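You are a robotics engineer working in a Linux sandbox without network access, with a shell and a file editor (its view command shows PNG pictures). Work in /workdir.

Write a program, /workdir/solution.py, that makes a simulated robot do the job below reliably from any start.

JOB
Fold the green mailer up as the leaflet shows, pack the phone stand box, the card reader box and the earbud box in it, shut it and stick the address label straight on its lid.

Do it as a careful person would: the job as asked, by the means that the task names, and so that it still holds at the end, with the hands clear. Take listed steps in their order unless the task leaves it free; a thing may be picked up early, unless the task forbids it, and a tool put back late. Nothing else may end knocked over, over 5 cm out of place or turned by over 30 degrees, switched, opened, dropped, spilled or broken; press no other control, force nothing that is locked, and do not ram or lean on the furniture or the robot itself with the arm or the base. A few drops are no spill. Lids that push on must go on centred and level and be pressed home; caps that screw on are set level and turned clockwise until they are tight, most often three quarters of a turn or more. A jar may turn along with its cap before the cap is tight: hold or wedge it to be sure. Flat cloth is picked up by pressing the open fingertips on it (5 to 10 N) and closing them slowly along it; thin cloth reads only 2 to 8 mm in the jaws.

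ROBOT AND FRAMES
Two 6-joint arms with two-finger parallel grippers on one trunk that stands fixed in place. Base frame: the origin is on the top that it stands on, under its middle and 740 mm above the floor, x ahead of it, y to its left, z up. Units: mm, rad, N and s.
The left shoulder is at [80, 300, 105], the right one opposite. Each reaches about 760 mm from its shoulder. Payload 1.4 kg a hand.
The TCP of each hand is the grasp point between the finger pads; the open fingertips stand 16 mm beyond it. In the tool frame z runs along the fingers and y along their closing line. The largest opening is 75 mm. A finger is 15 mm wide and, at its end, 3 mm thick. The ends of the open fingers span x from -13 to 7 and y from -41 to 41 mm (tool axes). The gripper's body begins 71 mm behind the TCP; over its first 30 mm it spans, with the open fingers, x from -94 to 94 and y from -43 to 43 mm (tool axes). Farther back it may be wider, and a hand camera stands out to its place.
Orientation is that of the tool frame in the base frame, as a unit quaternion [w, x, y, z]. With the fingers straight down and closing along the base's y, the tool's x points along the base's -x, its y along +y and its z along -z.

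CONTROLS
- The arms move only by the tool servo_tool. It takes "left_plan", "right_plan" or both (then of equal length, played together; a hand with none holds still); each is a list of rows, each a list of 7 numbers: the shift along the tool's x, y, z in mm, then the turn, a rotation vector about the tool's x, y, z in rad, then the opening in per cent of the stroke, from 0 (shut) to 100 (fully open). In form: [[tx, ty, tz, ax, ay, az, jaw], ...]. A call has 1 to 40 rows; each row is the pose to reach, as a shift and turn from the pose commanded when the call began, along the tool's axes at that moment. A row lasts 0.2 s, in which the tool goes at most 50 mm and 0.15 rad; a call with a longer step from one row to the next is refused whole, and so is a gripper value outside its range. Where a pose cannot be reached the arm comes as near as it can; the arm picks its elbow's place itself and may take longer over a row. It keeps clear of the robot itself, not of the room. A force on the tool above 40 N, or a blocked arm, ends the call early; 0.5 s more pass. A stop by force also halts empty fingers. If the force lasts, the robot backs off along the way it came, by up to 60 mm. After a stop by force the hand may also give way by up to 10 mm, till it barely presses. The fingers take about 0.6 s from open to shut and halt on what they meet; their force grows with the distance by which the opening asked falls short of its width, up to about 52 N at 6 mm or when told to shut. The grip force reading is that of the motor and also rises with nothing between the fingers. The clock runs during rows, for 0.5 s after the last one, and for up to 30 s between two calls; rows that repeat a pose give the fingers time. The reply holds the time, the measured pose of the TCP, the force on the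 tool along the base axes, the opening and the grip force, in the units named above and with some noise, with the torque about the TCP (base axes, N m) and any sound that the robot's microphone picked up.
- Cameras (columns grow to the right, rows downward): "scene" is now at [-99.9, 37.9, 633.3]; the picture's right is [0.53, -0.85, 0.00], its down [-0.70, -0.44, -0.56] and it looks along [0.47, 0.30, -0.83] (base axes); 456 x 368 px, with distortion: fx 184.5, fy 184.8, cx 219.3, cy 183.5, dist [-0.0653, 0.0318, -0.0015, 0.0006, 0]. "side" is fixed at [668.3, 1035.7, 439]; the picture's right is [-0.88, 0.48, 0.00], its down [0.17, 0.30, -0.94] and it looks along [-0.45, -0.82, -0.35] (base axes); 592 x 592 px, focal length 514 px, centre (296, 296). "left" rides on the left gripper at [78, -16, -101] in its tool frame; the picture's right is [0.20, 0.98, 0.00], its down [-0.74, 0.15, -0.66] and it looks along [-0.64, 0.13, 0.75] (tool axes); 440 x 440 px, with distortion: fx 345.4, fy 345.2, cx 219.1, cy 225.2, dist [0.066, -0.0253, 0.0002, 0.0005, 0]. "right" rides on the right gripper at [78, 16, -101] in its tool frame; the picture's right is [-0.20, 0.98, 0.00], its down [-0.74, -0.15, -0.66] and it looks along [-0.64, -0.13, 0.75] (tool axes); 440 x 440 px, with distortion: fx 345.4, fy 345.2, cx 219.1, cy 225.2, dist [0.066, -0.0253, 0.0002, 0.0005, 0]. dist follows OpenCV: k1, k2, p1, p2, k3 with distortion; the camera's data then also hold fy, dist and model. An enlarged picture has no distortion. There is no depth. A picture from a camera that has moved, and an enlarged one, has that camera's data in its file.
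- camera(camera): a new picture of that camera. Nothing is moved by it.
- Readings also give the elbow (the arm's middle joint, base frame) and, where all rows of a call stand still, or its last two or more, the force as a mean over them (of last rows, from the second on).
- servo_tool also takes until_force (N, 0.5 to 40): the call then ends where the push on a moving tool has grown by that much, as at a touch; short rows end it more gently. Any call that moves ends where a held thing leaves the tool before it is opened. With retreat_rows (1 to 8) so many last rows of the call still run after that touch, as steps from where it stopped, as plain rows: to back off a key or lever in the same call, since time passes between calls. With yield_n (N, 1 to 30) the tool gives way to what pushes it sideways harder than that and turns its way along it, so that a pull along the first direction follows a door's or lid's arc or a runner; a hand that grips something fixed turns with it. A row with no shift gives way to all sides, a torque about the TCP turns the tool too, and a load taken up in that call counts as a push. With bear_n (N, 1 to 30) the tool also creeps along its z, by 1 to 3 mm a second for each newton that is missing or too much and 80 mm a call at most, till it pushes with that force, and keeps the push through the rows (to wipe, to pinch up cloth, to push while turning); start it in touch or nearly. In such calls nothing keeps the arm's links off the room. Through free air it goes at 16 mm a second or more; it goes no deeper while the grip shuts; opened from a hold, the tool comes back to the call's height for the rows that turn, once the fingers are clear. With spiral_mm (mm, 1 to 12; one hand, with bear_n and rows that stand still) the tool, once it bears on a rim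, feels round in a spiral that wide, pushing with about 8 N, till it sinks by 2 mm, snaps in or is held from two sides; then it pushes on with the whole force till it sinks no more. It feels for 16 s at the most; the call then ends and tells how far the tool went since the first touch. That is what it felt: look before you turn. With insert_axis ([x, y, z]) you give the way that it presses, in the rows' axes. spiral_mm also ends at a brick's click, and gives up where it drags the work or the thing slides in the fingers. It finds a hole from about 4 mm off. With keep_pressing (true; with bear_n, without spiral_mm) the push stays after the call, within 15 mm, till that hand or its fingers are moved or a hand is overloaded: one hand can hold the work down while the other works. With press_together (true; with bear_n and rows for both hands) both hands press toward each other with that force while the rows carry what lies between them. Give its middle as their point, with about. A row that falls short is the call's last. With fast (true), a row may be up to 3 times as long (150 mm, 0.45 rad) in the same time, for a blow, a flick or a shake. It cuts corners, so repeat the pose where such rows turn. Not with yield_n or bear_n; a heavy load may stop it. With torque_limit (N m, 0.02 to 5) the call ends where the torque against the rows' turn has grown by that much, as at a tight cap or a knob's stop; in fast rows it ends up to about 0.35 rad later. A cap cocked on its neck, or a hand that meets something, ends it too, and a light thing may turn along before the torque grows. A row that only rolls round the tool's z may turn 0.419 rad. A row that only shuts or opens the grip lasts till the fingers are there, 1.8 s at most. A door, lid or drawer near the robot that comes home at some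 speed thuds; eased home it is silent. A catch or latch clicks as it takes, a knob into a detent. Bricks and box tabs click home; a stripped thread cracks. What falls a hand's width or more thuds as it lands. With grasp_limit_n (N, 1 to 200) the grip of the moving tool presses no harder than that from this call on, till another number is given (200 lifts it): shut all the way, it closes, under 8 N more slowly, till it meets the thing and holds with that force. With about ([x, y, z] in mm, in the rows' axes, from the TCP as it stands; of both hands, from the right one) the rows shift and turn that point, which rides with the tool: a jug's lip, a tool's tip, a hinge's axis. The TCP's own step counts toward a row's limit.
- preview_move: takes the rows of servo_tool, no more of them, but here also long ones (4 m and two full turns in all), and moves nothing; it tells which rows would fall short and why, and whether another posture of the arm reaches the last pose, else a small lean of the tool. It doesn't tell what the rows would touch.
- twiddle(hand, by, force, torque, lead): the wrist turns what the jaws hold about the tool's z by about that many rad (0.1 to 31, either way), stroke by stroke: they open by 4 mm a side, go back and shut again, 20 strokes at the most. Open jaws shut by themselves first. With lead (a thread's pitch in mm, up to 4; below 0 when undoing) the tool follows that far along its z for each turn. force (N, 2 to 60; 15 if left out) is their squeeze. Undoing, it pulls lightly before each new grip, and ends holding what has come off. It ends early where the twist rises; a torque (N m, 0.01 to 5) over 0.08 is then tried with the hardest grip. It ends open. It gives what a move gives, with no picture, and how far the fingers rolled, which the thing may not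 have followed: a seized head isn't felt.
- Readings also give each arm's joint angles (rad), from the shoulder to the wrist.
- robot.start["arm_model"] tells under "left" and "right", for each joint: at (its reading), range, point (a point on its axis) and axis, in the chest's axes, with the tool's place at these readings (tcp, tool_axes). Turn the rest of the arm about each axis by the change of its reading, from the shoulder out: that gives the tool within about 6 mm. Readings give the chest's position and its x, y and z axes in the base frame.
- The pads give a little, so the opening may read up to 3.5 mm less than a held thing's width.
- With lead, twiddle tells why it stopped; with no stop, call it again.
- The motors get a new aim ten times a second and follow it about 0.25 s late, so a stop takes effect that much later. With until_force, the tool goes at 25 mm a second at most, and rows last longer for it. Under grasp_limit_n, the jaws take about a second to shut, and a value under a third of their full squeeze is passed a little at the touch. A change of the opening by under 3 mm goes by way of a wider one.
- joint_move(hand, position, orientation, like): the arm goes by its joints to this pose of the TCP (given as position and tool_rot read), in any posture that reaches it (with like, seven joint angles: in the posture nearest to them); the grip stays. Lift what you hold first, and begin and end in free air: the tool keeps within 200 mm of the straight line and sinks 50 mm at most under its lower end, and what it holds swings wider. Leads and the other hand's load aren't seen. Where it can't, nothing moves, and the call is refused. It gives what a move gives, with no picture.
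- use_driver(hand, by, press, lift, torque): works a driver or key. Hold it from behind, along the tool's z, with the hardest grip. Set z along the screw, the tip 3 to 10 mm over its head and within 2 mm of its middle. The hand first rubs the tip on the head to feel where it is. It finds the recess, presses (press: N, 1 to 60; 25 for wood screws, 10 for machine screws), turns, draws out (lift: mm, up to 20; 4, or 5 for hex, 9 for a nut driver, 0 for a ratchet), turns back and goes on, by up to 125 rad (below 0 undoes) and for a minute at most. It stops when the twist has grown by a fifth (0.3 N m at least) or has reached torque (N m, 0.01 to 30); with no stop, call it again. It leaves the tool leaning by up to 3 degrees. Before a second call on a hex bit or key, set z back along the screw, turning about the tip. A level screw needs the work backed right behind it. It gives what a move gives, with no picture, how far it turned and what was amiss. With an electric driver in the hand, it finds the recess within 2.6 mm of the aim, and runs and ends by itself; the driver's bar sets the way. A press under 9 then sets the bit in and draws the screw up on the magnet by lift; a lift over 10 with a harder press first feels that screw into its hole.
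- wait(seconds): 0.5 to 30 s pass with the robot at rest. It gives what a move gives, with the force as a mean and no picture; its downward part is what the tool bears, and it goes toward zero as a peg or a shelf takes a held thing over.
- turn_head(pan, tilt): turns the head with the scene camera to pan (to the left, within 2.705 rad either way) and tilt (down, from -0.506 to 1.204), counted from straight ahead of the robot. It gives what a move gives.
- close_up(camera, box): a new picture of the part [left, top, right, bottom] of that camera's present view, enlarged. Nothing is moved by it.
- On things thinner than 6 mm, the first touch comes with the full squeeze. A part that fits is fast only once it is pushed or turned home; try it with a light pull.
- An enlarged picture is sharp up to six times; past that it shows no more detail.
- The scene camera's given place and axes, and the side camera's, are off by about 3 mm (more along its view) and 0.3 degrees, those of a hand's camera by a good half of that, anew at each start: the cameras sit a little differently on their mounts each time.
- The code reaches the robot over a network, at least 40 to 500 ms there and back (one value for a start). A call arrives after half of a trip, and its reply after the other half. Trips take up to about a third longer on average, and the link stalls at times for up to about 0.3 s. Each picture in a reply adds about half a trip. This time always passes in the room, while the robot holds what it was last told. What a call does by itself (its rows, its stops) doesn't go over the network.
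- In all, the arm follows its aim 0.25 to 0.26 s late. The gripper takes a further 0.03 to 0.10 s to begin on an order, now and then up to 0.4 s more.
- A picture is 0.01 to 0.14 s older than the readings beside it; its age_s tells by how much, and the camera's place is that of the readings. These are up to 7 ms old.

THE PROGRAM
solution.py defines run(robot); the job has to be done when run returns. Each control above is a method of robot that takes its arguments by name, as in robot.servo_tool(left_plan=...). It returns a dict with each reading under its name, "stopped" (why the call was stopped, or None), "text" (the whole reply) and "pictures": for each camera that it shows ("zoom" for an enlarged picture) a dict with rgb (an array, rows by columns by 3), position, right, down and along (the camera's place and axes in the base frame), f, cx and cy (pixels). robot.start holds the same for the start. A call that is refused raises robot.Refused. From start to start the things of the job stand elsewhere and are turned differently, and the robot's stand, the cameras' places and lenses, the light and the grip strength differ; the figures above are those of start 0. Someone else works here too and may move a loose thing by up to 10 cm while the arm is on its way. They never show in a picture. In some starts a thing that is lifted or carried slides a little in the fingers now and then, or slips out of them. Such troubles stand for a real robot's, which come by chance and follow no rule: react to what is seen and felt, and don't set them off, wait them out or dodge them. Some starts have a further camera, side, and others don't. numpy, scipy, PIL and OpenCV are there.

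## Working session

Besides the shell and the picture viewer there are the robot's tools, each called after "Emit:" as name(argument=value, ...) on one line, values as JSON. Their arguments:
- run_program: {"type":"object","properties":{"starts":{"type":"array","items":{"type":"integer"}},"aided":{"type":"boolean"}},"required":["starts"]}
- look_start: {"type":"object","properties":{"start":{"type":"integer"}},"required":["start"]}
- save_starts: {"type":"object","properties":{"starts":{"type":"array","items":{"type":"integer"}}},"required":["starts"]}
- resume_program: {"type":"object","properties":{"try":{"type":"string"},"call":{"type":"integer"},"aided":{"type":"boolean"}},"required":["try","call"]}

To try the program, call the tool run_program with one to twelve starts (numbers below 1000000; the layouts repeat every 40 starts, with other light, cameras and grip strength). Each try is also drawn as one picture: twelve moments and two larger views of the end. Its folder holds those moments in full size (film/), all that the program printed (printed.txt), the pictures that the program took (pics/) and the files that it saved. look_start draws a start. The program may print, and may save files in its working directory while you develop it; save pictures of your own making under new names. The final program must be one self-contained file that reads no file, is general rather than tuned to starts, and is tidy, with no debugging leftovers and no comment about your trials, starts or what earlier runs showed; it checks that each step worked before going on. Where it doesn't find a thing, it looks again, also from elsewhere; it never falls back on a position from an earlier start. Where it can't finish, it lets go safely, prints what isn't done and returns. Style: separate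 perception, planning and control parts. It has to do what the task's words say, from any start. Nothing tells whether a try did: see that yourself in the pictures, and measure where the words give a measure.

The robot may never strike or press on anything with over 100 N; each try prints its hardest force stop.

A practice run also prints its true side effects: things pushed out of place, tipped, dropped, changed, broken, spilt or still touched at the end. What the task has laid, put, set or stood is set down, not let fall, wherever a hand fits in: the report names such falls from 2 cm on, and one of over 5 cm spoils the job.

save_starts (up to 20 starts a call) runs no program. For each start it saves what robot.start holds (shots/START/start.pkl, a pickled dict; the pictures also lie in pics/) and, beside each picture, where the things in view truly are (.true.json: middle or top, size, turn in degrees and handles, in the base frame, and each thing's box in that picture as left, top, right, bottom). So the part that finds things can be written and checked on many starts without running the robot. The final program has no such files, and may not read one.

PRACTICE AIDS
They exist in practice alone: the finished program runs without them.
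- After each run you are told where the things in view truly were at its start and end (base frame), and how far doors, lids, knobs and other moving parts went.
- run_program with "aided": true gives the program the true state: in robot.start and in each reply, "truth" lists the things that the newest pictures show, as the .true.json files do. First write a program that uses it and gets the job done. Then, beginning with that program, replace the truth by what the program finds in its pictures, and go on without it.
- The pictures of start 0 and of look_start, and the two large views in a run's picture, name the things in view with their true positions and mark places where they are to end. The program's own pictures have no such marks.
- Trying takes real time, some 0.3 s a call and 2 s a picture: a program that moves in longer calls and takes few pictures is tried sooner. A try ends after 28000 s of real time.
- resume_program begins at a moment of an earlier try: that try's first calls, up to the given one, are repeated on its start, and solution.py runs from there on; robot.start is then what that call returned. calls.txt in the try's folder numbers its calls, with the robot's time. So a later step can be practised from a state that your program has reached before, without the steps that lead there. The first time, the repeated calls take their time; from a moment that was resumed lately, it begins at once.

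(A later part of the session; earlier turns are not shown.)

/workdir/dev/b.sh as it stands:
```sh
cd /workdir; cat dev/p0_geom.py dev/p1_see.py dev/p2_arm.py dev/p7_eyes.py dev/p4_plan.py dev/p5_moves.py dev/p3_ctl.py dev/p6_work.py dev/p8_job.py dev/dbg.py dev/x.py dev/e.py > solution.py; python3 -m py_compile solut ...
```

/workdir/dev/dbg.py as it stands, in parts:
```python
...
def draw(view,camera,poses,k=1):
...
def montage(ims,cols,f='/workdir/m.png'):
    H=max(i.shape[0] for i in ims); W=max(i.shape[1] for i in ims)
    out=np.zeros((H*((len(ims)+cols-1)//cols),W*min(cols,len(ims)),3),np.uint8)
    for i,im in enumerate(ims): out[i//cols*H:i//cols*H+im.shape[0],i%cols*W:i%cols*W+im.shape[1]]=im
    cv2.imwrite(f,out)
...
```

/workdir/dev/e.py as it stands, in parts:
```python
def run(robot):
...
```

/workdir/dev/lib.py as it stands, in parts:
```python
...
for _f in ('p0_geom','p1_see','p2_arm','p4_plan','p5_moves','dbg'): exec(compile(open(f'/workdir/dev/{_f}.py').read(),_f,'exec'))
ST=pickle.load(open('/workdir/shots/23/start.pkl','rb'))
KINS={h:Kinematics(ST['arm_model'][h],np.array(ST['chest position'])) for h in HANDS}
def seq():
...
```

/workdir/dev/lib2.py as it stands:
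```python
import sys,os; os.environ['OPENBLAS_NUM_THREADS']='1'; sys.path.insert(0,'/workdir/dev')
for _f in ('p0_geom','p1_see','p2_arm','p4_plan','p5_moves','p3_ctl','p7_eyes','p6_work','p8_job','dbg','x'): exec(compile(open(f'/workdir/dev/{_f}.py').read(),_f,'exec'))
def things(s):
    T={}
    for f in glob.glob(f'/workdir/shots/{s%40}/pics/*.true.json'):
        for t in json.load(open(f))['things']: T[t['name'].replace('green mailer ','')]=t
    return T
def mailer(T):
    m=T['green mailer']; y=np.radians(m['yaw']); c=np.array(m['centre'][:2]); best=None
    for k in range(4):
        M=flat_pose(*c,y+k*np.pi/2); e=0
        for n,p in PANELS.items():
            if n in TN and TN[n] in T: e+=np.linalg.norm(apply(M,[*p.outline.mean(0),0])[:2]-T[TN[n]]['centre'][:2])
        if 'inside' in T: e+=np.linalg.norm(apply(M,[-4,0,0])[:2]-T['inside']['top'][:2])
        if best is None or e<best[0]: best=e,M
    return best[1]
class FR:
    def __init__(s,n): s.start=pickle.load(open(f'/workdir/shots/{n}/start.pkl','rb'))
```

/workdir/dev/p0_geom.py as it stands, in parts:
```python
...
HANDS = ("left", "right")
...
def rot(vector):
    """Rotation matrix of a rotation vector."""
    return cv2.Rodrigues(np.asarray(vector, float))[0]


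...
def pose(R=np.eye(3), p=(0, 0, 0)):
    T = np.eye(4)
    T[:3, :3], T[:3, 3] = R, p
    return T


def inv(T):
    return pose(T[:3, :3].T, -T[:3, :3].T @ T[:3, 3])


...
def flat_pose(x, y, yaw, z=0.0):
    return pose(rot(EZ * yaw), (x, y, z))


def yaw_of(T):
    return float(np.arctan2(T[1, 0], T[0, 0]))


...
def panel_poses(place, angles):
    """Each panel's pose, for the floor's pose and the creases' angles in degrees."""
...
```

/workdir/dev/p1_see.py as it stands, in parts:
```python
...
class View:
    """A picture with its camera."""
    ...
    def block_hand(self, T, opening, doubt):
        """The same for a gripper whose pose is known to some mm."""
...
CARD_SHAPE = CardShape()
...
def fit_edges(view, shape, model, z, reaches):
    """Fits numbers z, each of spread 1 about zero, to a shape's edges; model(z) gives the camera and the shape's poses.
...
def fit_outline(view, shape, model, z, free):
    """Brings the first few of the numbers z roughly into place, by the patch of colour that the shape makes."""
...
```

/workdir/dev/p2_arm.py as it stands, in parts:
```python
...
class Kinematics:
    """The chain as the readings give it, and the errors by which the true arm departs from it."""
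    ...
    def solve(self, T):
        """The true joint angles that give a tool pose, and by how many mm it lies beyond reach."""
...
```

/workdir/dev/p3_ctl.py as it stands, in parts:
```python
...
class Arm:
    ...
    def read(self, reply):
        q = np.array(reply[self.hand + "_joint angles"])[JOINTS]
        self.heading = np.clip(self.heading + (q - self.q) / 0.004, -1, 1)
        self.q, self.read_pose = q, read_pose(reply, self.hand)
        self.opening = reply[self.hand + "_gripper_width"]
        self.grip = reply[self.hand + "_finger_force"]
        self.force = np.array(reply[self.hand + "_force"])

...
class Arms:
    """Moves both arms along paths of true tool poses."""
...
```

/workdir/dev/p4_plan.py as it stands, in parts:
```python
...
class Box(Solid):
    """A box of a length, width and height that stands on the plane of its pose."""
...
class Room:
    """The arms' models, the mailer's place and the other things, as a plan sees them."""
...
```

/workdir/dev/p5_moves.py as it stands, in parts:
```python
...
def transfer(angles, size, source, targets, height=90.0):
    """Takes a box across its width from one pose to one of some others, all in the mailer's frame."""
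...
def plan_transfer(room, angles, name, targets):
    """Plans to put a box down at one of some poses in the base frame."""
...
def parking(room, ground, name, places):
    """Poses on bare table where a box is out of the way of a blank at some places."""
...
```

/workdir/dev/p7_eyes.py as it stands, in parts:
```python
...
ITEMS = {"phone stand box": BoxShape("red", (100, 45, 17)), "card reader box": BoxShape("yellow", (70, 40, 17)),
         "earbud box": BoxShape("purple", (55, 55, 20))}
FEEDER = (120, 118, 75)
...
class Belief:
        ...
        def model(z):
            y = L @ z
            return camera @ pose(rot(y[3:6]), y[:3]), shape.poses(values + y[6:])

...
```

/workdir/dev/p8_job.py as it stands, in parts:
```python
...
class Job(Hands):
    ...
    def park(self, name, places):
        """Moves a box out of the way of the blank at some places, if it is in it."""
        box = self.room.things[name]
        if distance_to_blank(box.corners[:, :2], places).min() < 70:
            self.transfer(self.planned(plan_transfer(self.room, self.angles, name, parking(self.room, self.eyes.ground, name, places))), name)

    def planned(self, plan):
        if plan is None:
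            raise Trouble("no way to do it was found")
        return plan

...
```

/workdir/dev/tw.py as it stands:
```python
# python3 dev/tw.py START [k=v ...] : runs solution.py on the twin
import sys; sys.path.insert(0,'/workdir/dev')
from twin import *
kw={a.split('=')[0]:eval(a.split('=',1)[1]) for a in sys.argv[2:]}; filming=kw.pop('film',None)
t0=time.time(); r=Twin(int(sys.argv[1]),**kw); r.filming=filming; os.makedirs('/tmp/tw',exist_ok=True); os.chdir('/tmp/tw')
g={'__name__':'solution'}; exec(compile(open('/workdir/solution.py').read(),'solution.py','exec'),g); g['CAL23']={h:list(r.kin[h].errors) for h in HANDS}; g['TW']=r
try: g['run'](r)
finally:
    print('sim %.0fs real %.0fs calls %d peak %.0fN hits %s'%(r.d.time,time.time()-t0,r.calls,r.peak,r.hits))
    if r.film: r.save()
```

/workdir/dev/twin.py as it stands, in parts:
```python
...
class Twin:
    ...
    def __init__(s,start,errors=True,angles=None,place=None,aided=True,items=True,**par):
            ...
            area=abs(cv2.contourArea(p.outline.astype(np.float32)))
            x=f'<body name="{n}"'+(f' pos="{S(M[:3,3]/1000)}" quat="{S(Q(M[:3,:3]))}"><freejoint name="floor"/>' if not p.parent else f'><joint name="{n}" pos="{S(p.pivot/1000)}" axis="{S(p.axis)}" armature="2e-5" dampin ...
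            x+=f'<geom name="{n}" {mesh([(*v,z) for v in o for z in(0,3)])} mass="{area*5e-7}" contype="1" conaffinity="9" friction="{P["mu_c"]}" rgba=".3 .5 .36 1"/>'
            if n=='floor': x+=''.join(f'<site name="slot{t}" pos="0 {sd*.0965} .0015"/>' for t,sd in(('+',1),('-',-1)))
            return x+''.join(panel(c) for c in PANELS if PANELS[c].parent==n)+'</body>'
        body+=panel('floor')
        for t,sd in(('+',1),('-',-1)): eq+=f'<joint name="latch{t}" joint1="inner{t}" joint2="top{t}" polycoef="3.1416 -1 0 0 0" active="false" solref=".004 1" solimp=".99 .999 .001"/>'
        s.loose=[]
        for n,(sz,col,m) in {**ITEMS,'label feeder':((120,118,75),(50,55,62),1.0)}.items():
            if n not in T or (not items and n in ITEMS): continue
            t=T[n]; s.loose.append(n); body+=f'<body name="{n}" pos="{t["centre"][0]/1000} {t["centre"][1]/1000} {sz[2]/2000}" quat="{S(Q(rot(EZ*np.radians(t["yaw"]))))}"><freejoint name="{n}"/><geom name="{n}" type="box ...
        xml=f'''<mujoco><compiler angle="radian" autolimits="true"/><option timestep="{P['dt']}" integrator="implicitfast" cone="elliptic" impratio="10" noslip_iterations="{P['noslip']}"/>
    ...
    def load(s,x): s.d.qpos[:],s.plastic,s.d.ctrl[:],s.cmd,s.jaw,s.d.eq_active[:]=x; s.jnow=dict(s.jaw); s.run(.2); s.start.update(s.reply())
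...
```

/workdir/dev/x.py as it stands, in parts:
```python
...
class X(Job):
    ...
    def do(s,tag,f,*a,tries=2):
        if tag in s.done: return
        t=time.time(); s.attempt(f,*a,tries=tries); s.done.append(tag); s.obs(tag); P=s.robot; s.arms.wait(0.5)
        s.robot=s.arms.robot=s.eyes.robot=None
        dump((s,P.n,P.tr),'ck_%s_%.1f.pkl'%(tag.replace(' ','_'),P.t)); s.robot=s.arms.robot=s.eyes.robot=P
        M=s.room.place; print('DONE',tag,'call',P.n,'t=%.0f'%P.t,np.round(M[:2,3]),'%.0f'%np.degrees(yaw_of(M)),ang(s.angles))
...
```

```bash
cd /workdir; export MALLOC_TRIM_THRESHOLD_=1000000000 MALLOC_MMAP_THRESHOLD_=1000000000; cat >> dev/lib2.py <<'E'
ST=pickle.load(open('/workdir/shots/23/start.pkl','rb'))
KINS={h:Kinematics(ST['arm_model'][h],np.array(ST['chest position'])) for h in HANDS}
_s=open('/workdir/dev/lib.py').read(); exec(_s[_s.index('def bdr'):])
def room_of(s):
    T=things(s); th={n:Box(flat_pose(*T[n]['centre'][:2],np.radians(T[n]['yaw'])),sp.size) for n,sp in ITEMS.items() if n in T}
    if 'label feeder' in T: th['feeder']=Box(flat_pose(*T['label feeder']['centre'][:2],np.radians(T['label feeder']['yaw'])),FEEDER)
    return Room(KINS,mailer(T),th)
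E
cat > dev/t22.py <<'E'
exec(open('/workdir/dev/lib2.py').read())
for s in eval(sys.argv[1]):
    r=room_of(s); o=''
    for n in ITEMS:
        if n not in r.things: o+=' ?'; continue
        p=plan_transfer(r,{},n,[r.things[n].pose])
        if p is None or p.cost>2: o+=' %s%s%s:%s'%(n[:3],r.things[n].middle[:2].astype(int),int(np.degrees(yaw_of(r.things[n].pose))),p and round(p.cost,1))
    if o: print(s,o)
E
python3 dev/t22.py "range(40)"; DBG=1 python3 dev/t22.py "[23]"
```

```text
6  pho[ 264 -729]-156:None
11  pho[599 532]148:None car[515 500]119:None
13  car[541 518]-108:None
16  pho[584 635]91:None
23  car[   3 -109]95:None
24  car[  37 -104]-95:None
37  pho[598 494]138:None
38  pho[ 452 -537]52:None
   left actor at 0: reach:13(0) J6:1(0)
   right actor ok 0.1 (0,90,112)->(0,90,112)
   left actor at 0: reach:5(0) J6:5(0) table/pole:4(-16)
   right actor at 0: own:2(-4) table/pole:4(-14) J4:1(0) J6:7(0)
   left actor ok 0.4 (-20,60,-180)->(-20,60,-180)
   right actor ok 0.1 (0,90,-160)->(0,90,-160)
23  car[   3 -109]95:None
```

```bash
cd /workdir; export MALLOC_TRIM_THRESHOLD_=1000000000 MALLOC_MMAP_THRESHOLD_=1000000000; python3 - <<'E'
s=open('/workdir/dev/p8_job.py').read()
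s=s.replace('''            self.transfer(self.planned(plan_transfer(self.room, self.angles, name, parking(self.room, self.eyes.ground, name, places))), name)
''','''            plan = plan_transfer(self.room, self.angles, name, parking(self.room, self.eyes.ground, name, places))
            if plan:
                self.transfer(plan, name)
''')
open('/workdir/dev/p8_job.py','w').write(s)
exec(open('/workdir/dev/lib2.py').read())
print(' '.join('%d:(%.0f,%.0f,%.0f)'%(s,*mailer(things(s))[:2,3],np.degrees(yaw_of(mailer(things(s))))) for s in range(40)))
E
sh dev/b.sh; timeout 560 python3 dev/tw.py 23 2>&1 | tail -n +15 | cut -c1-200 | awk 'NR<=45'
```

```text
0:(305,333,-17) 1:(309,278,-0) 2:(241,241,-15) 3:(253,188,33) 4:(297,-255,21) 5:(282,471,114) 6:(267,-222,6) 7:(290,284,-7) 8:(255,320,7) 9:(296,206,-13) 10:(303,222,3) 11:(234,389,141) 12:(353,361,11) 13:(246,441,149) 14:(310,352,-8) 15:(266,156,32) 16:(243,332,132) 17:(338,324,-9) 18:(271,169,13) 19:(265,278,-34) 20:(345,276,8) 21:(240,190,-25) 22:(253,215,-26) 23:(259,95,-4) 24:(240,168,14) 25:(312,292,-35) 26:(184,98,-67) 27:(268,213,-20) 28:(315,200,-25) 29:(404,251,4) 30:(259,227,12) 31:(241,208,5) 32:(247,314,-20) 33:(245,333,131) 34:(226,116,-44) 35:(248,81,-33) 36:(226,-217,-31) 37:(291,368,98) 38:(316,-243,-33) 39:(142,87,171)
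DONE survey call 32 t=43 [258.  94.] -4 
DONE park phon call 48 t=60 [259.  94.] -4 
DONE park card call 49 t=61 [259.  94.] -4 
DONE park earb call 65 t=79 [259.  94.] -4 
PLAN left 0.4 b0 d90 -> b0 d35 
   see left True 52/62 err [ 0 -1] -0.2
  near [94 49 14] e [0 0 0] f0 w75 M[0 1] y0 t0 
  feel 0.0
  feel -2.1
  down [94 50  3] e [0 1 0] f0 w66 M[0 1] y0 t0 front=3
  lift [77 49 30] e [ 0  0 -1] f0 w61 M[-3  0] y0 t0 front=53
  lift [93 48 18] e [ 4 -1  3] f0 w71 M[-1  0] y0 t0 front=19
  down [92 48  5] e [-2 -1  2] f0 w62 M[-1  0] y0 t0 front=19
  lift [76 48 29] e [-1 -1 -2] f0 w59 M[-3  0] y0 t0 front=71
  lift [95 48 11] e [ 6 -1 -5] f0 w70 M[-1  0] y0 t0 front=27
  down [89 48  5] e [-5 -1  2] f0 w58 M[-1  0] y0 t0 front=30
  lift [74 48 26] e [-3 -1 -5] f0 w54 M[-3  0] y0 t0 front=84
  lift [92 47  7] e [ 3 -2 -9] f0 w65 M[-1  0] y0 t0 front=38
   see left True 59/95 err [ 0 -1] -0.2
   see scene True 323/360 err [ 0 -1] -0.2
lift: the front flap did not stay up
   see scene True 323/360 err [ 0 -1] -0.2
PLAN left 0.4 b0 d90 -> b0 d35 
   see left True 39/46 err [ 0 -1] -0.2
  near [94 49 14] e [0 0 0] f0 w75 M[0 1] y0 t0 
  feel -0.0
  feel -2.5
  down [84 49  4] e [-10   0   1] f0 w53 M[0 1] y0 t0 front=43
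  lift [70 49 21] e [ -7   0 -11] f0 w39 M[-1  1] y0 t0 front=104
   see left False 0/40 err [29 -3] -0.7
   see scene False 21/218 err [29 -3] -0.8
DONE pf call 108 t=148 [257.  93.] -4 front=103 back=19
PLAN left 0.1 b-90 d78 -> b-90 d78 
move_mailer: no free way for the left hand
   see scene False 19/217 err [29 -3] -0.8
PLAN left 0.1 b-90 d78 -> b-90 d78 
move_mailer: no free way for the left hand
sim 149s real 60s calls 68 peak 32N hits {}
Traceback (most recent call last):
  File "/workdir/dev/tw.py", line 7, in <module>
    try: g['run'](r)
         ~~~~~~~~^^^
  File "solution.py", line 2182, in run
    c.do('slide',c.move_mailer,W)
    ~~~~^^^^^^^^^^^^^^^^^^^^^^^^^
```

Emit:
run_program(starts=[23,9,18], aided=true)

```text
start 23: the program crashed; ended at 101 s after 56 calls; force stops 0; side effects: none; picture: runs/037_start23/film.png
truly, at the start (base frame, mm): green mailer middle [259.0, 95.0, 2.0], turned 86.0 degrees; phone stand box middle [284.0, -264.0, 9.0], turned 64.0 degrees; green mailer inside top [255.0, 95.0, 3.0], turned 86.0 degrees; card reader box middle [3.0, -109.0, 9.0], turned 95.0 degrees; earbud box middle [328.0, -152.0, 10.0], turned -24.0 degrees; address label middle [266.0, 519.0, 75.0], turned 106.0 degrees; green mailer right front ear middle [360.0, 216.0, 2.0], turned to -0.0 degrees (shut 90.0, open 0.0); green mailer right inner wall middle [272.0, 301.0, 2.0], turned to 0.0 degrees (shut 90.0, open 0.0); green mailer right wall top middle [270.0, 266.0, 2.0], turned to 0.0 degrees (shut 90.0, open 0.0); green mailer right outer wall middle [268.0, 230.0, 2.0], turned to 0.0 degrees (shut 90.0, open 0.0); green mailer front wall middle [352.0, 89.0, 2.0], turned to 0.0 degrees (shut 90.0, open 0.0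); green mailer right back ear middle [175.0, 228.0, 2.0], turned to 0.0 degrees (shut 90.0, open 0.0); green mailer left inner wall middle [246.0, -112.0, 2.0], turned to 0.0 degrees (shut 90.0, open 0.0); label feeder middle [230.0, 509.0, 38.0], turned 106.0 degrees; green mailer left front ear middle [343.0, -38.0, 2.0], turned to -0.0 degrees (shut 90.0, open 0.0); green mailer left wall top middle [248.0, -77.0, 2.0], turned to 0.0 degrees (shut 90.0, open 0.0)
truly, at the end (base frame, mm): green mailer middle [259.0, 95.0, 2.0], turned 86.0 degrees; phone stand box middle [284.0, -264.0, 9.0], turned 64.0 degrees; green mailer inside top [255.0, 95.0, 3.0], turned 86.0 degrees; card reader box middle [3.0, -109.0, 9.0], turned 95.0 degrees; earbud box middle [328.0, -152.0, 10.0], turned -24.0 degrees; address label middle [266.0, 519.0, 75.0], turned 106.0 degrees; green mailer back wall middle [165.0, 101.0, 2.0], turned to -0.0 degrees (shut 90.0, open 0.0); green mailer left outer wall middle [250.0, -41.0, 2.0], turned to 0.0 degrees (shut 90.0, open 0.0); green mailer left back ear middle [158.0, -26.0, 2.0], turned to 0.0 degrees (shut 90.0, open 0.0); green mailer front wall middle [352.0, 89.0, 2.0], turned to 0.0 degrees (shut 90.0, open 0.0); green mailer left wall top middle [248.0, -77.0, 2.0], turned to 0.0 degrees (shut 90.0, open 0.0); green mailer left front ear middle [343.0, -38.0, 2.0], turned to -0.0 degrees (shut 90.0, open 0.0); green mailer left inner wall middle [246.0, -112.0, 2.0], turned to 0.0 degrees (shut 90.0, open 0.0); green mailer lid middle [73.0, 107.0, 2.0], turned to -0.0 degrees (shut 90.0, open 0.0); green mailer right outer wall middle [268.0, 230.0, 2.0], turned to 0.0 degrees (shut 90.0, open 0.0); green mailer right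 back ear middle [175.0, 228.0, 2.0], turned to 0.0 degrees (shut 90.0, open 0.0)
truly, parts that move: green mailer right front ear turns from 90 (shut) to 0 (open) degrees: -0 at the start, -0 to -0 on the way, -0 at the end; green mailer right inner wall turns from 90 (shut) to 0 (open) degrees: 0 at the start, 0 to 0 on the way, 0 at the end; green mailer right wall top turns from 90 (shut) to 0 (open) degrees: 0 at the start, 0 to 0 on the way, 0 at the end; green mailer right outer wall turns from 90 (shut) to 0 (open) degrees: 0 at the start, 0 to 0 on the way, 0 at the end; green mailer front wall turns from 90 (shut) to 0 (open) degrees: 0 at the start, 0 to 0 on the way, 0 at the end; green mailer right back ear turns from 90 (shut) to 0 (open) degrees: 0 at the start, 0 to 0 on the way, 0 at the end; green mailer left inner wall turns from 90 (shut) to 0 (open) degrees: 0 at the start, 0 to 0 on the way, 0 at the end; green mailer left front ear turns from 90 (shut) to 0 (open) degrees: -0 at the start, -0 to -0 on the way, -0 at the end
   fit scene mailer True 326/427 z1.5 [-4. -3.]
   fit scene label False 5/82 z0.1 [-18.  21.]
   fit scene phone  True 100/106 z0.2 [-5. -4.]
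   fit scene card r True 74/82 z0.3 [-5. -3.]
   fit scene earbud True 81/84 z0.3 [-4. -4.]
   fit left mailer True 75/109 z0.9 [-4. -3.]
   fit left mailer True 106/161 z2.4 [-8. -2.]
   fit left mailer True 59/84 z0.9 [-8. -2.]
   fit left mailer True 100/145 z1.9 [-9. -2.]
   fit left mailer True 114/161 z2.7 [-11.  -3.]
   fit right mailer True 142/242 z2.8 [-10.  -2.]
   fit right mailer False 133/333 z3.0 [-10.  -2.]
   fit right mailer False 129/300 z3.1 [-10.  -2.]
   fit right mailer False 58/155 z3.0 [-10.  -2.]
   fit right mailer False 49/139 z3.8 [-10.  -2.]
   fit right mailer False 67/179 z3.7 [-10.  -2.]
   fit right mailer False 63/221 z2.8 [-10.  -2.]
   fit right mailer True 60/117 z2.5 [-9. -1.]
survey: the right arm could not be calibrated
   fit scene mailer True 165/228 z0.7 [-9. -1.]
   see scene True 165/228 err [-9 -1] 0.6
   fit scene label False 12/76 z1.2 [  1. -10.]
   fit scene card r True 64/82 z0.2 [-8. -4.]
   fit scene mailer True 177/240 z0.7 [-9. -1.]
   fit scene label False 13/76 z1.2 [  1. -11.]
   fit scene card r True 61/82 z0.2 [-8. -5.]
   fit right mailer False 34/135 z1.4 [-9. -1.]
   fit right mailer True 74/132 z1.6 [-9. -1.]
   fit right mailer False 121/292 z2.3 [-9. -1.]
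   fit right mailer False 103/207 z1.6 [-9. -1.]
   fit right mailer False 104/239 z2.3 [-9. -1.]
   fit right mailer True 111/189 z1.5 [-8. -1.]
   fit right mailer False 74/177 z1.5 [-8. -1.]
   fit right mailer True 86/116 z1.5 [-8. -1.]
survey: the right arm could not be calibrated
Traceback (most recent call last):
  File "solution.py", line 2178, in run
    c.do('survey',c.survey); XE.fit=f0
    ~~~~^^^^^^^^^^^^^^^^^^^
  File "solution.py", line 2143, in do
    t=time.time(); s.attempt(f,*a,tries=tries); s.done.append(tag); s.obs(tag); P=s.robot; s.arms.wait(0.5)
                   ~~~~~~~~~^^^^^^^^^^^^^^^^^^
  File "solution.py", line 1971, in attempt
    return step(*args)
  File "solution.py", line 2016, in survey
    raise Trouble(f"the {hand} arm could not be calibrated")
<run_path>.Trouble: the right arm could not be calibrated

start 9: the program crashed; ended at 205 s after 104 calls; force stops 0; side effects: order buds was dropped, not set down; earbud box was let fall 7 cm into its place; picture: runs/037_start9/film.png
truly, at the start (base frame, mm): green mailer middle [296.0, 206.0, 2.0], turned 77.0 degrees; phone stand box middle [236.0, -88.0, 9.0], turned -79.0 degrees; green mailer inside top [292.0, 207.0, 3.0], turned 77.0 degrees; card reader box middle [102.0, -4.0, 9.0], turned 67.0 degrees; earbud box middle [354.0, -126.0, 10.0], turned -66.0 degrees; address label middle [48.0, 491.0, 75.0], turned 83.0 degrees; green mailer right front ear middle [415.0, 308.0, 2.0], turned to -0.0 degrees (shut 90.0, open 0.0); green mailer right outer wall middle [327.0, 338.0, 2.0], turned to 0.0 degrees (shut 90.0, open 0.0); green mailer right wall top middle [336.0, 373.0, 2.0], turned to 0.0 degrees (shut 90.0, open 0.0); green mailer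 front wall middle [387.0, 184.0, 2.0], turned to 0.0 degrees (shut 90.0, open 0.0); green mailer right inner wall middle [344.0, 407.0, 2.0], turned to 0.0 degrees (shut 90.0, open 0.0); green mailer right back ear middle [235.0, 351.0, 2.0], turned to 0.0 degrees (shut 90.0, open 0.0); green mailer back wall middle [204.0, 228.0, 2.0], turned to -0.0 degrees (shut 90.0, open 0.0); green mailer left front ear middle [356.0, 60.0, 2.0], turned to -0.0 degrees (shut 90.0, open 0.0); green mailer left outer wall middle [264.0, 74.0, 2.0], turned to 0.0 degrees (shut 90.0, open 0.0); green mailer right lid wing middle [141.0, 362.0, 2.0], turned to 0.0 degrees (shut 90.0, open 0.0)
truly, at the end (base frame, mm): green mailer middle [296.0, 206.0, 2.0], turned 77.0 degrees; phone stand box middle [346.0, -338.0, 9.0], turned 90.0 degrees; green mailer inside top [292.0, 207.0, 3.0], turned 77.0 degrees; card reader box middle [-97.0, -127.0, 9.0], turned 0.0 degrees; earbud box middle [345.0, -131.0, 10.0], turned -66.0 degrees; address label middle [48.0, 491.0, 75.0], turned 83.0 degrees; green mailer left inner wall middle [247.0, 4.0, 2.0], turned to 0.0 degrees (shut 90.0, open 0.0); green mailer left front ear middle [356.0, 60.0, 2.0], turned to -0.0 degrees (shut 90.0, open 0.0); green mailer left wall top middle [256.0, 39.0, 2.0], turned to 0.0 degrees (shut 90.0, open 0.0); green mailer left outer wall middle [264.0, 74.0, 2.0], turned to 0.0 degrees (shut 90.0, open 0.0); green mailer front wall middle [387.0, 184.0, 2.0], turned to 0.0 degrees (shut 90.0, open 0.0); green mailer left back ear middle [176.0, 103.0, 2.0], turned to 0.0 degrees (shut 90.0, open 0.0); green mailer right front ear middle [415.0, 308.0, 2.0], turned to -0.0 degrees (shut 90.0, open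 0.0); green mailer back wall middle [204.0, 228.0, 2.0], turned to -0.0 degrees (shut 90.0, open 0.0); green mailer right outer wall middle [327.0, 338.0, 2.0], turned to 0.0 degrees (shut 90.0, open 0.0); green mailer left lid wing middle [87.0, 136.0, 2.0], turned to 0.0 degrees (shut 90.0, open 0.0)
truly, parts that move: green mailer right front ear turns from 90 (shut) to 0 (open) degrees: -0 at the start, -0 to -0 on the way, -0 at the end; green mailer right outer wall turns from 90 (shut) to 0 (open) degrees: 0 at the start, 0 to 0 on the way, 0 at the end; green mailer right wall top turns from 90 (shut) to 0 (open) degrees: 0 at the start, 0 to 0 on the way, 0 at the end; green mailer front wall turns from 90 (shut) to 0 (open) degrees: 0 at the start, 0 to 0 on the way, 0 at the end; green mailer right inner wall turns from 90 (shut) to 0 (open) degrees: 0 at the start, 0 to 0 on the way, 0 at the end; green mailer right back ear turns from 90 (shut) to 0 (open) degrees: 0 at the start, 0 to 0 on the way, 0 at the end; green mailer back wall turns from 90 (shut) to 0 (open) degrees: -0 at the start, -0 to -0 on the way, -0 at the end; green mailer left front ear turns from 90 (shut) to 0 (open) degrees: -0 at the start, -0 to -0 on the way, -0 at the end
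   fit scene mailer True 262/361 z2.1 [-2. -0.]
   fit scene label True 127/128 z0.3 [-3.  2.]
   fit scene phone  True 105/106 z0.3 [-2. -2.]
   fit scene card r True 68/82 z0.3 [-3. -1.]
   fit scene earbud True 78/84 z0.3 [-0. -2.]
   fit left mailer True 97/131 z1.1 [-2. -1.]
   fit left mailer True 120/174 z1.6 [-2. -1.]
   fit left mailer True 81/101 z0.9 [-3. -1.]
   fit left mailer True 81/151 z1.2 [-3. -1.]
   fit left mailer False 71/150 z1.6 [-3. -1.]
   fit left mailer True 92/155 z1.5 [-3. -1.]
   fit right mailer True 76/110 z3.6 [-4. -1.]
   fit right mailer True 87/141 z2.4 [-4. -2.]
   fit right mailer True 148/190 z2.6 [-4. -2.]
   fit right mailer True 147/233 z2.9 [-4. -3.]
   fit right mailer False 109/258 z3.5 [-4. -3.]
   fit right mailer False 119/253 z2.9 [-4. -3.]
   fit right mailer True 119/192 z2.7 [-5. -5.]
DONE survey call 39 t=84 [291. 201.] -14 
DONE park phon call 59 t=122 [291. 201.] -14 
park: the card reader box was lost on the way
   see scene True 208/285 err [-6 -4] -0.7
DONE park card call 83 t=162 [290. 202.] -14 
park: no free way for the right hand
   see scene True 256/364 err [-6 -4] -0.7
park: the earbud box is not where it was
Traceback (most recent call last):
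  File "solution.py", line 2180, in run
    for n in ITEMS: c.do('park '+n[:4],c.park,n,[blend(c.room.place,W,t) for t in (0,.5,1)])
                    ~~~~^^^^^^^^^^^^^^^^^^^^^^^^^^^^^^^^^^^^^^^^^^^^^^^^^^^^^^^^^^^^^^^^^^^^
  File "solution.py", line 2143, in do
    t=time.time(); s.attempt(f,*a,tries=tries); s.done.append(tag); s.obs(tag); P=s.robot; s.arms.wait(0.5)
                   ~~~~~~~~~^^^^^^^^^^^^^^^^^^
  File "solution.py", line 1971, in attempt
    return step(*args)
  File "solution.py", line 2031, in park
    self.transfer(plan, name)
    ~~~~~~~~~~~~~^^^^^^^^^^^^
  File "solution.py", line 1852, in transfer
    raise Trouble(f"the {name} is not where it was")
<run_path>.Trouble: the earbud box is not where it was

start 18: the program crashed; ended at 205 s after 122 calls; force stops 0; side effects: none; picture: runs/037_start18/film.png
truly, at the start (base frame, mm): green mailer middle [271.0, 169.0, 2.0], turned 103.0 degrees; phone stand box middle [226.0, -181.0, 9.0], turned -142.0 degrees; green mailer inside top [267.0, 168.0, 3.0], turned 103.0 degrees; card reader box middle [108.0, -107.0, 9.0], turned -79.0 degrees; earbud box middle [344.0, -295.0, 10.0], turned -116.0 degrees; address label middle [263.0, 490.0, 75.0], turned 51.0 degrees; green mailer right front ear middle [332.0, 314.0, 2.0], turned to -0.0 degrees (shut 90.0, open 0.0); green mailer front wall middle [362.0, 190.0, 2.0], turned to 0.0 degrees (shut 90.0, open 0.0); green mailer right outer wall middle [240.0, 301.0, 2.0], turned to 0.0 degrees (shut 90.0, open 0.0); green mailer right wall top middle [232.0, 336.0, 2.0], turned to 0.0 degrees (shut 90.0, open 0.0); green mailer right inner wall middle [224.0, 371.0, 2.0], turned to 0.0 degrees (shut 90.0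, open 0.0); green mailer left front ear middle [391.0, 66.0, 2.0], turned to -0.0 degrees (shut 90.0, open 0.0); green mailer right back ear middle [152.0, 272.0, 2.0], turned to 0.0 degrees (shut 90.0, open 0.0); label feeder middle [235.0, 514.0, 38.0], turned 51.0 degrees; green mailer back wall middle [179.0, 147.0, 2.0], turned to -0.0 degrees (shut 90.0, open 0.0); green mailer left inner wall middle [319.0, -33.0, 2.0], turned to 0.0 degrees (shut 90.0, open 0.0)
truly, at the end (base frame, mm): green mailer middle [273.0, 169.0, 2.0], turned 103.0 degrees; phone stand box middle [-165.0, -259.0, 9.0], turned -90.0 degrees; green mailer inside top [269.0, 168.0, 3.0], turned 103.0 degrees; card reader box middle [314.0, -396.0, 9.0], turned 91.0 degrees; earbud box middle [344.0, -295.0, 10.0], turned -116.0 degrees; address label middle [263.0, 490.0, 75.0], turned 51.0 degrees; green mailer front wall middle [364.0, 191.0, 2.0], turned to 0.1 degrees (shut 90.0, open 0.0); green mailer left outer wall middle [304.0, 37.0, 2.0], turned to 0.1 degrees (shut 90.0, open 0.0); green mailer back wall middle [181.0, 148.0, 2.0], turned to -0.0 degrees (shut 90.0, open 0.0); green mailer left front ear middle [392.0, 66.0, 2.0], turned to 0.0 degrees (shut 90.0, open 0.0); green mailer left wall top middle [312.0, 2.0, 2.0], turned to -0.0 degrees (shut 90.0, open 0.0); green mailer left back ear middle [212.0, 24.0, 2.0], turned to 0.0 degrees (shut 90.0, open 0.0); green mailer right outer wall middle [242.0, 302.0, 2.0], turned to 0.0 degrees (shut 90.0, open 0.0); green mailer right front ear middle [334.0, 315.0, 2.0], turned to 0.0 degrees (shut 90.0, open 0.0); green mailer left inner wall middle [320.0, -32.0, 2.0], turned to -0.0 degrees (shut 90.0, open 0.0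); green mailer right back ear middle [154.0, 272.0, 2.0], turned to 0.0 degrees (shut 90.0, open 0.0)
truly, parts that move: green mailer right front ear turns from 90 (shut) to 0 (open) degrees: -0 at the start, -0 to -0 on the way, 0 at the end; green mailer front wall turns from 90 (shut) to 0 (open) degrees: 0 at the start, 0 to 2.5 on the way, 0.1 at the end; green mailer right outer wall turns from 90 (shut) to 0 (open) degrees: 0 at the start, 0 to 0 on the way, 0 at the end; green mailer right wall top turns from 90 (shut) to 0 (open) degrees: 0 at the start, 0 to 0 on the way, -0 at the end; green mailer right inner wall turns from 90 (shut) to 0 (open) degrees: 0 at the start, 0 to 0 on the way, 0 at the end; green mailer left front ear turns from 90 (shut) to 0 (open) degrees: -0 at the start, -0 to -0 on the way, 0 at the end; green mailer right back ear turns from 90 (shut) to 0 (open) degrees: 0 at the start, 0 to 0 on the way, 0 at the end; green mailer back wall turns from 90 (shut) to 0 (open) degrees: -0 at the start, -0 to -0 on the way, -0 at the end
True 117/177 z0.8 [-4.  0.]
   fit left mailer True 111/150 z0.6 [-3.  0.]
   fit left mailer True 123/201 z1.6 [-4. -1.]
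   fit right mailer True 131/211 z1.2 [-4. -1.]
   fit right mailer True 106/140 z1.8 [-4. -1.]
   fit right mailer True 122/175 z1.6 [-5. -1.]
   fit right mailer False 42/150 z0.5 [-5. -1.]
   fit right mailer False 67/145 z1.6 [-5. -1.]
   fit right mailer True 106/151 z0.8 [-5. -1.]
   fit right mailer False 63/184 z1.9 [-5. -1.]
   fit right mailer True 137/242 z2.4 [-4. -1.]
   fit scene label True 93/93 z0.3 [-3.  2.]
DONE survey call 40 t=75 [267. 168.] 13 
DONE park phon call 59 t=104 [267. 168.] 13 
park: right hand out of reach, approached as far as the arm can: row 1 (row 1: the arm would meet the robot's body; short by 4.0 mm and 0.0 rad)
   see scene True 229/315 err [-4 -2] 0.2
DONE park card call 88 t=152 [267. 167.] 13 
DONE park earb call 89 t=153 [267. 167.] 13 
PLAN left 0.4 b0 d90 -> b0 d35 
   see left True 59/79 err [-4 -2] 0.2
  near [ 94 -26  13] e [ 0  0 -1] f0 w75 M[4 1] y-0 t0 
  feel 0.1
  feel -2.7
  down [ 90 -26   3] e [-4  0  0] f0 w73 M[5 1] y-0 t0 front=2
  lift [ 65 -26  10] e [-12   0 -21] f0 w2 M[6 1] y-0 t0 
   see left True 45/58 err [-4 -3] 0.1
   see scene True 119/175 err [-5 -2] 0.2
lift: the front flap did not stay up
   see scene True 120/176 err [-5 -2] 0.2
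PLAN left 0.4 b0 d90 -> b0 d35 
   see left True 69/77 err [-4 -2] 0.2
  near [ 96 -27  15] e [ 1 -1  1] f0 w74 M[5 1] y-0 t0 
  feel 0.3
  feel -2.7
  down [ 93 -26   3] e [-2  0  0] f0 w69 M[6 2] y-0 t0 front=2
  lift [ 64 -25   9] e [-13   1 -22] f0 w0 M[5 1] y-0 t0 
   see left True 46/60 err [-4 -3] -0.2
   see scene True 118/175 err [-5 -2] 0.1
lift: the front flap did not stay up
Traceback (most recent call last):
  File "solution.py", line 2181, in run
    c.do('pf',c.lift,'front',45)
    ~~~~^^^^^^^^^^^^^^^^^^^^^^^^
  File "solution.py", line 2143, in do
    t=time.time(); s.attempt(f,*a,tries=tries); s.done.append(tag); s.obs(tag); P=s.robot; s.arms.wait(0.5)
                   ~~~~~~~~~^^^^^^^^^^^^^^^^^^
  File "solution.py", line 1971, in attempt
    return step(*args)
  File "solution.py", line 2044, in lift
    raise Trouble(f"the {name} flap did not stay up")
<run_path>.Trouble: the front flap did not stay up
```

```bash
cd /workdir; export MALLOC_TRIM_THRESHOLD_=1000000000 MALLOC_MMAP_THRESHOLD_=1000000000
cat > dev/t23.py <<'E'
exec(open('/workdir/dev/lib2.py').read())
def load(f):
    p=json.load(open(f[:-4]+'.json')); p['rgb']=cv2.imread(f)[:,:,::-1].copy(); return p
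def data(run,last=45):
    s=int(run.split('start')[1]); A=Arms(FR(s)); M=mailer(things(s)); D=[]
    for f in sorted(glob.glob(f'/workdir/runs/{run}/pics/*.png')):
        k,h=os.path.basename(f)[:-4].split('_')
        if h not in HANDS or not 0<int(k)<last: continue
        v=View(load(f)); a=A[h]; T=v.pose@inv(a.mount); q=a.kin.solve(T)[0]; v.block_hand(T,75,3.5); hd=np.clip((q-a.q)/.004,-1,1); a.q=q
        D.append((h,v,q,hd))
    return A,M,D
if __name__=='__main__':
  A,M,D=data(sys.argv[1]); ims=[]; P=panel_poses(M,{})
  for h,v,q,hd in D:
    sg=np.r_[[15]*3,[.05]*3]; model=lambda z:(v.pose@pose(rot(z[3:]*sg[3:]),z[:3]*sg[:3]),P)
    z=fit_outline(v,CARD_SHAPE,model,np.zeros(6),6); z,c,n,met=fit_edges(v,CARD_SHAPE,model,z,(12,7,4,2.5,2,2))
    print(h,met.sum(),len(met),z*sg*[1,1,1,57,57,57]); im=draw(v,model(z)[0],P); im[v.blocked>0,0]+=60; ims.append(im)
  montage(ims[4:10],3)
E
python3 dev/t23.py 037_start23
```

```text
left 81 109 [-2.5   7.95 -2.85  2.46  0.14 -0.78]
left 106 162 [-0.97  3.61 -2.7   0.93  2.36 -1.12]
left 63 87 [-5.6   1.22  2.63 -1.23  2.55  0.67]
left 100 145 [6.81 4.81 3.5  0.93 2.68 2.07]
left 109 161 [12.22 -9.91 -2.96  2.79 -0.6   2.39]
right 168 243 [ 7.72 -3.69  7.44 -3.46 -0.33 -2.96]
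right 210 333 [10.18 10.78  9.32 -3.21 -2.76 -2.77]
right 215 311 [-4.41 21.14  1.36 -0.54 -2.91 -1.3 ]
right 111 173 [-14.01  19.77   2.3    0.99  -2.27  -1.82]
right 105 140 [-6.95 17.12 -2.33 -0.79 -3.05 -1.09]
right 146 181 [-4.86 16.44  2.1  -0.91 -2.56 -2.  ]
right 153 205 [-3.85 22.14  9.51 -0.41 -2.09 -2.5 ]
right 85 109 [-4.6  15.84  4.71 -0.91 -2.64 -1.69]
```

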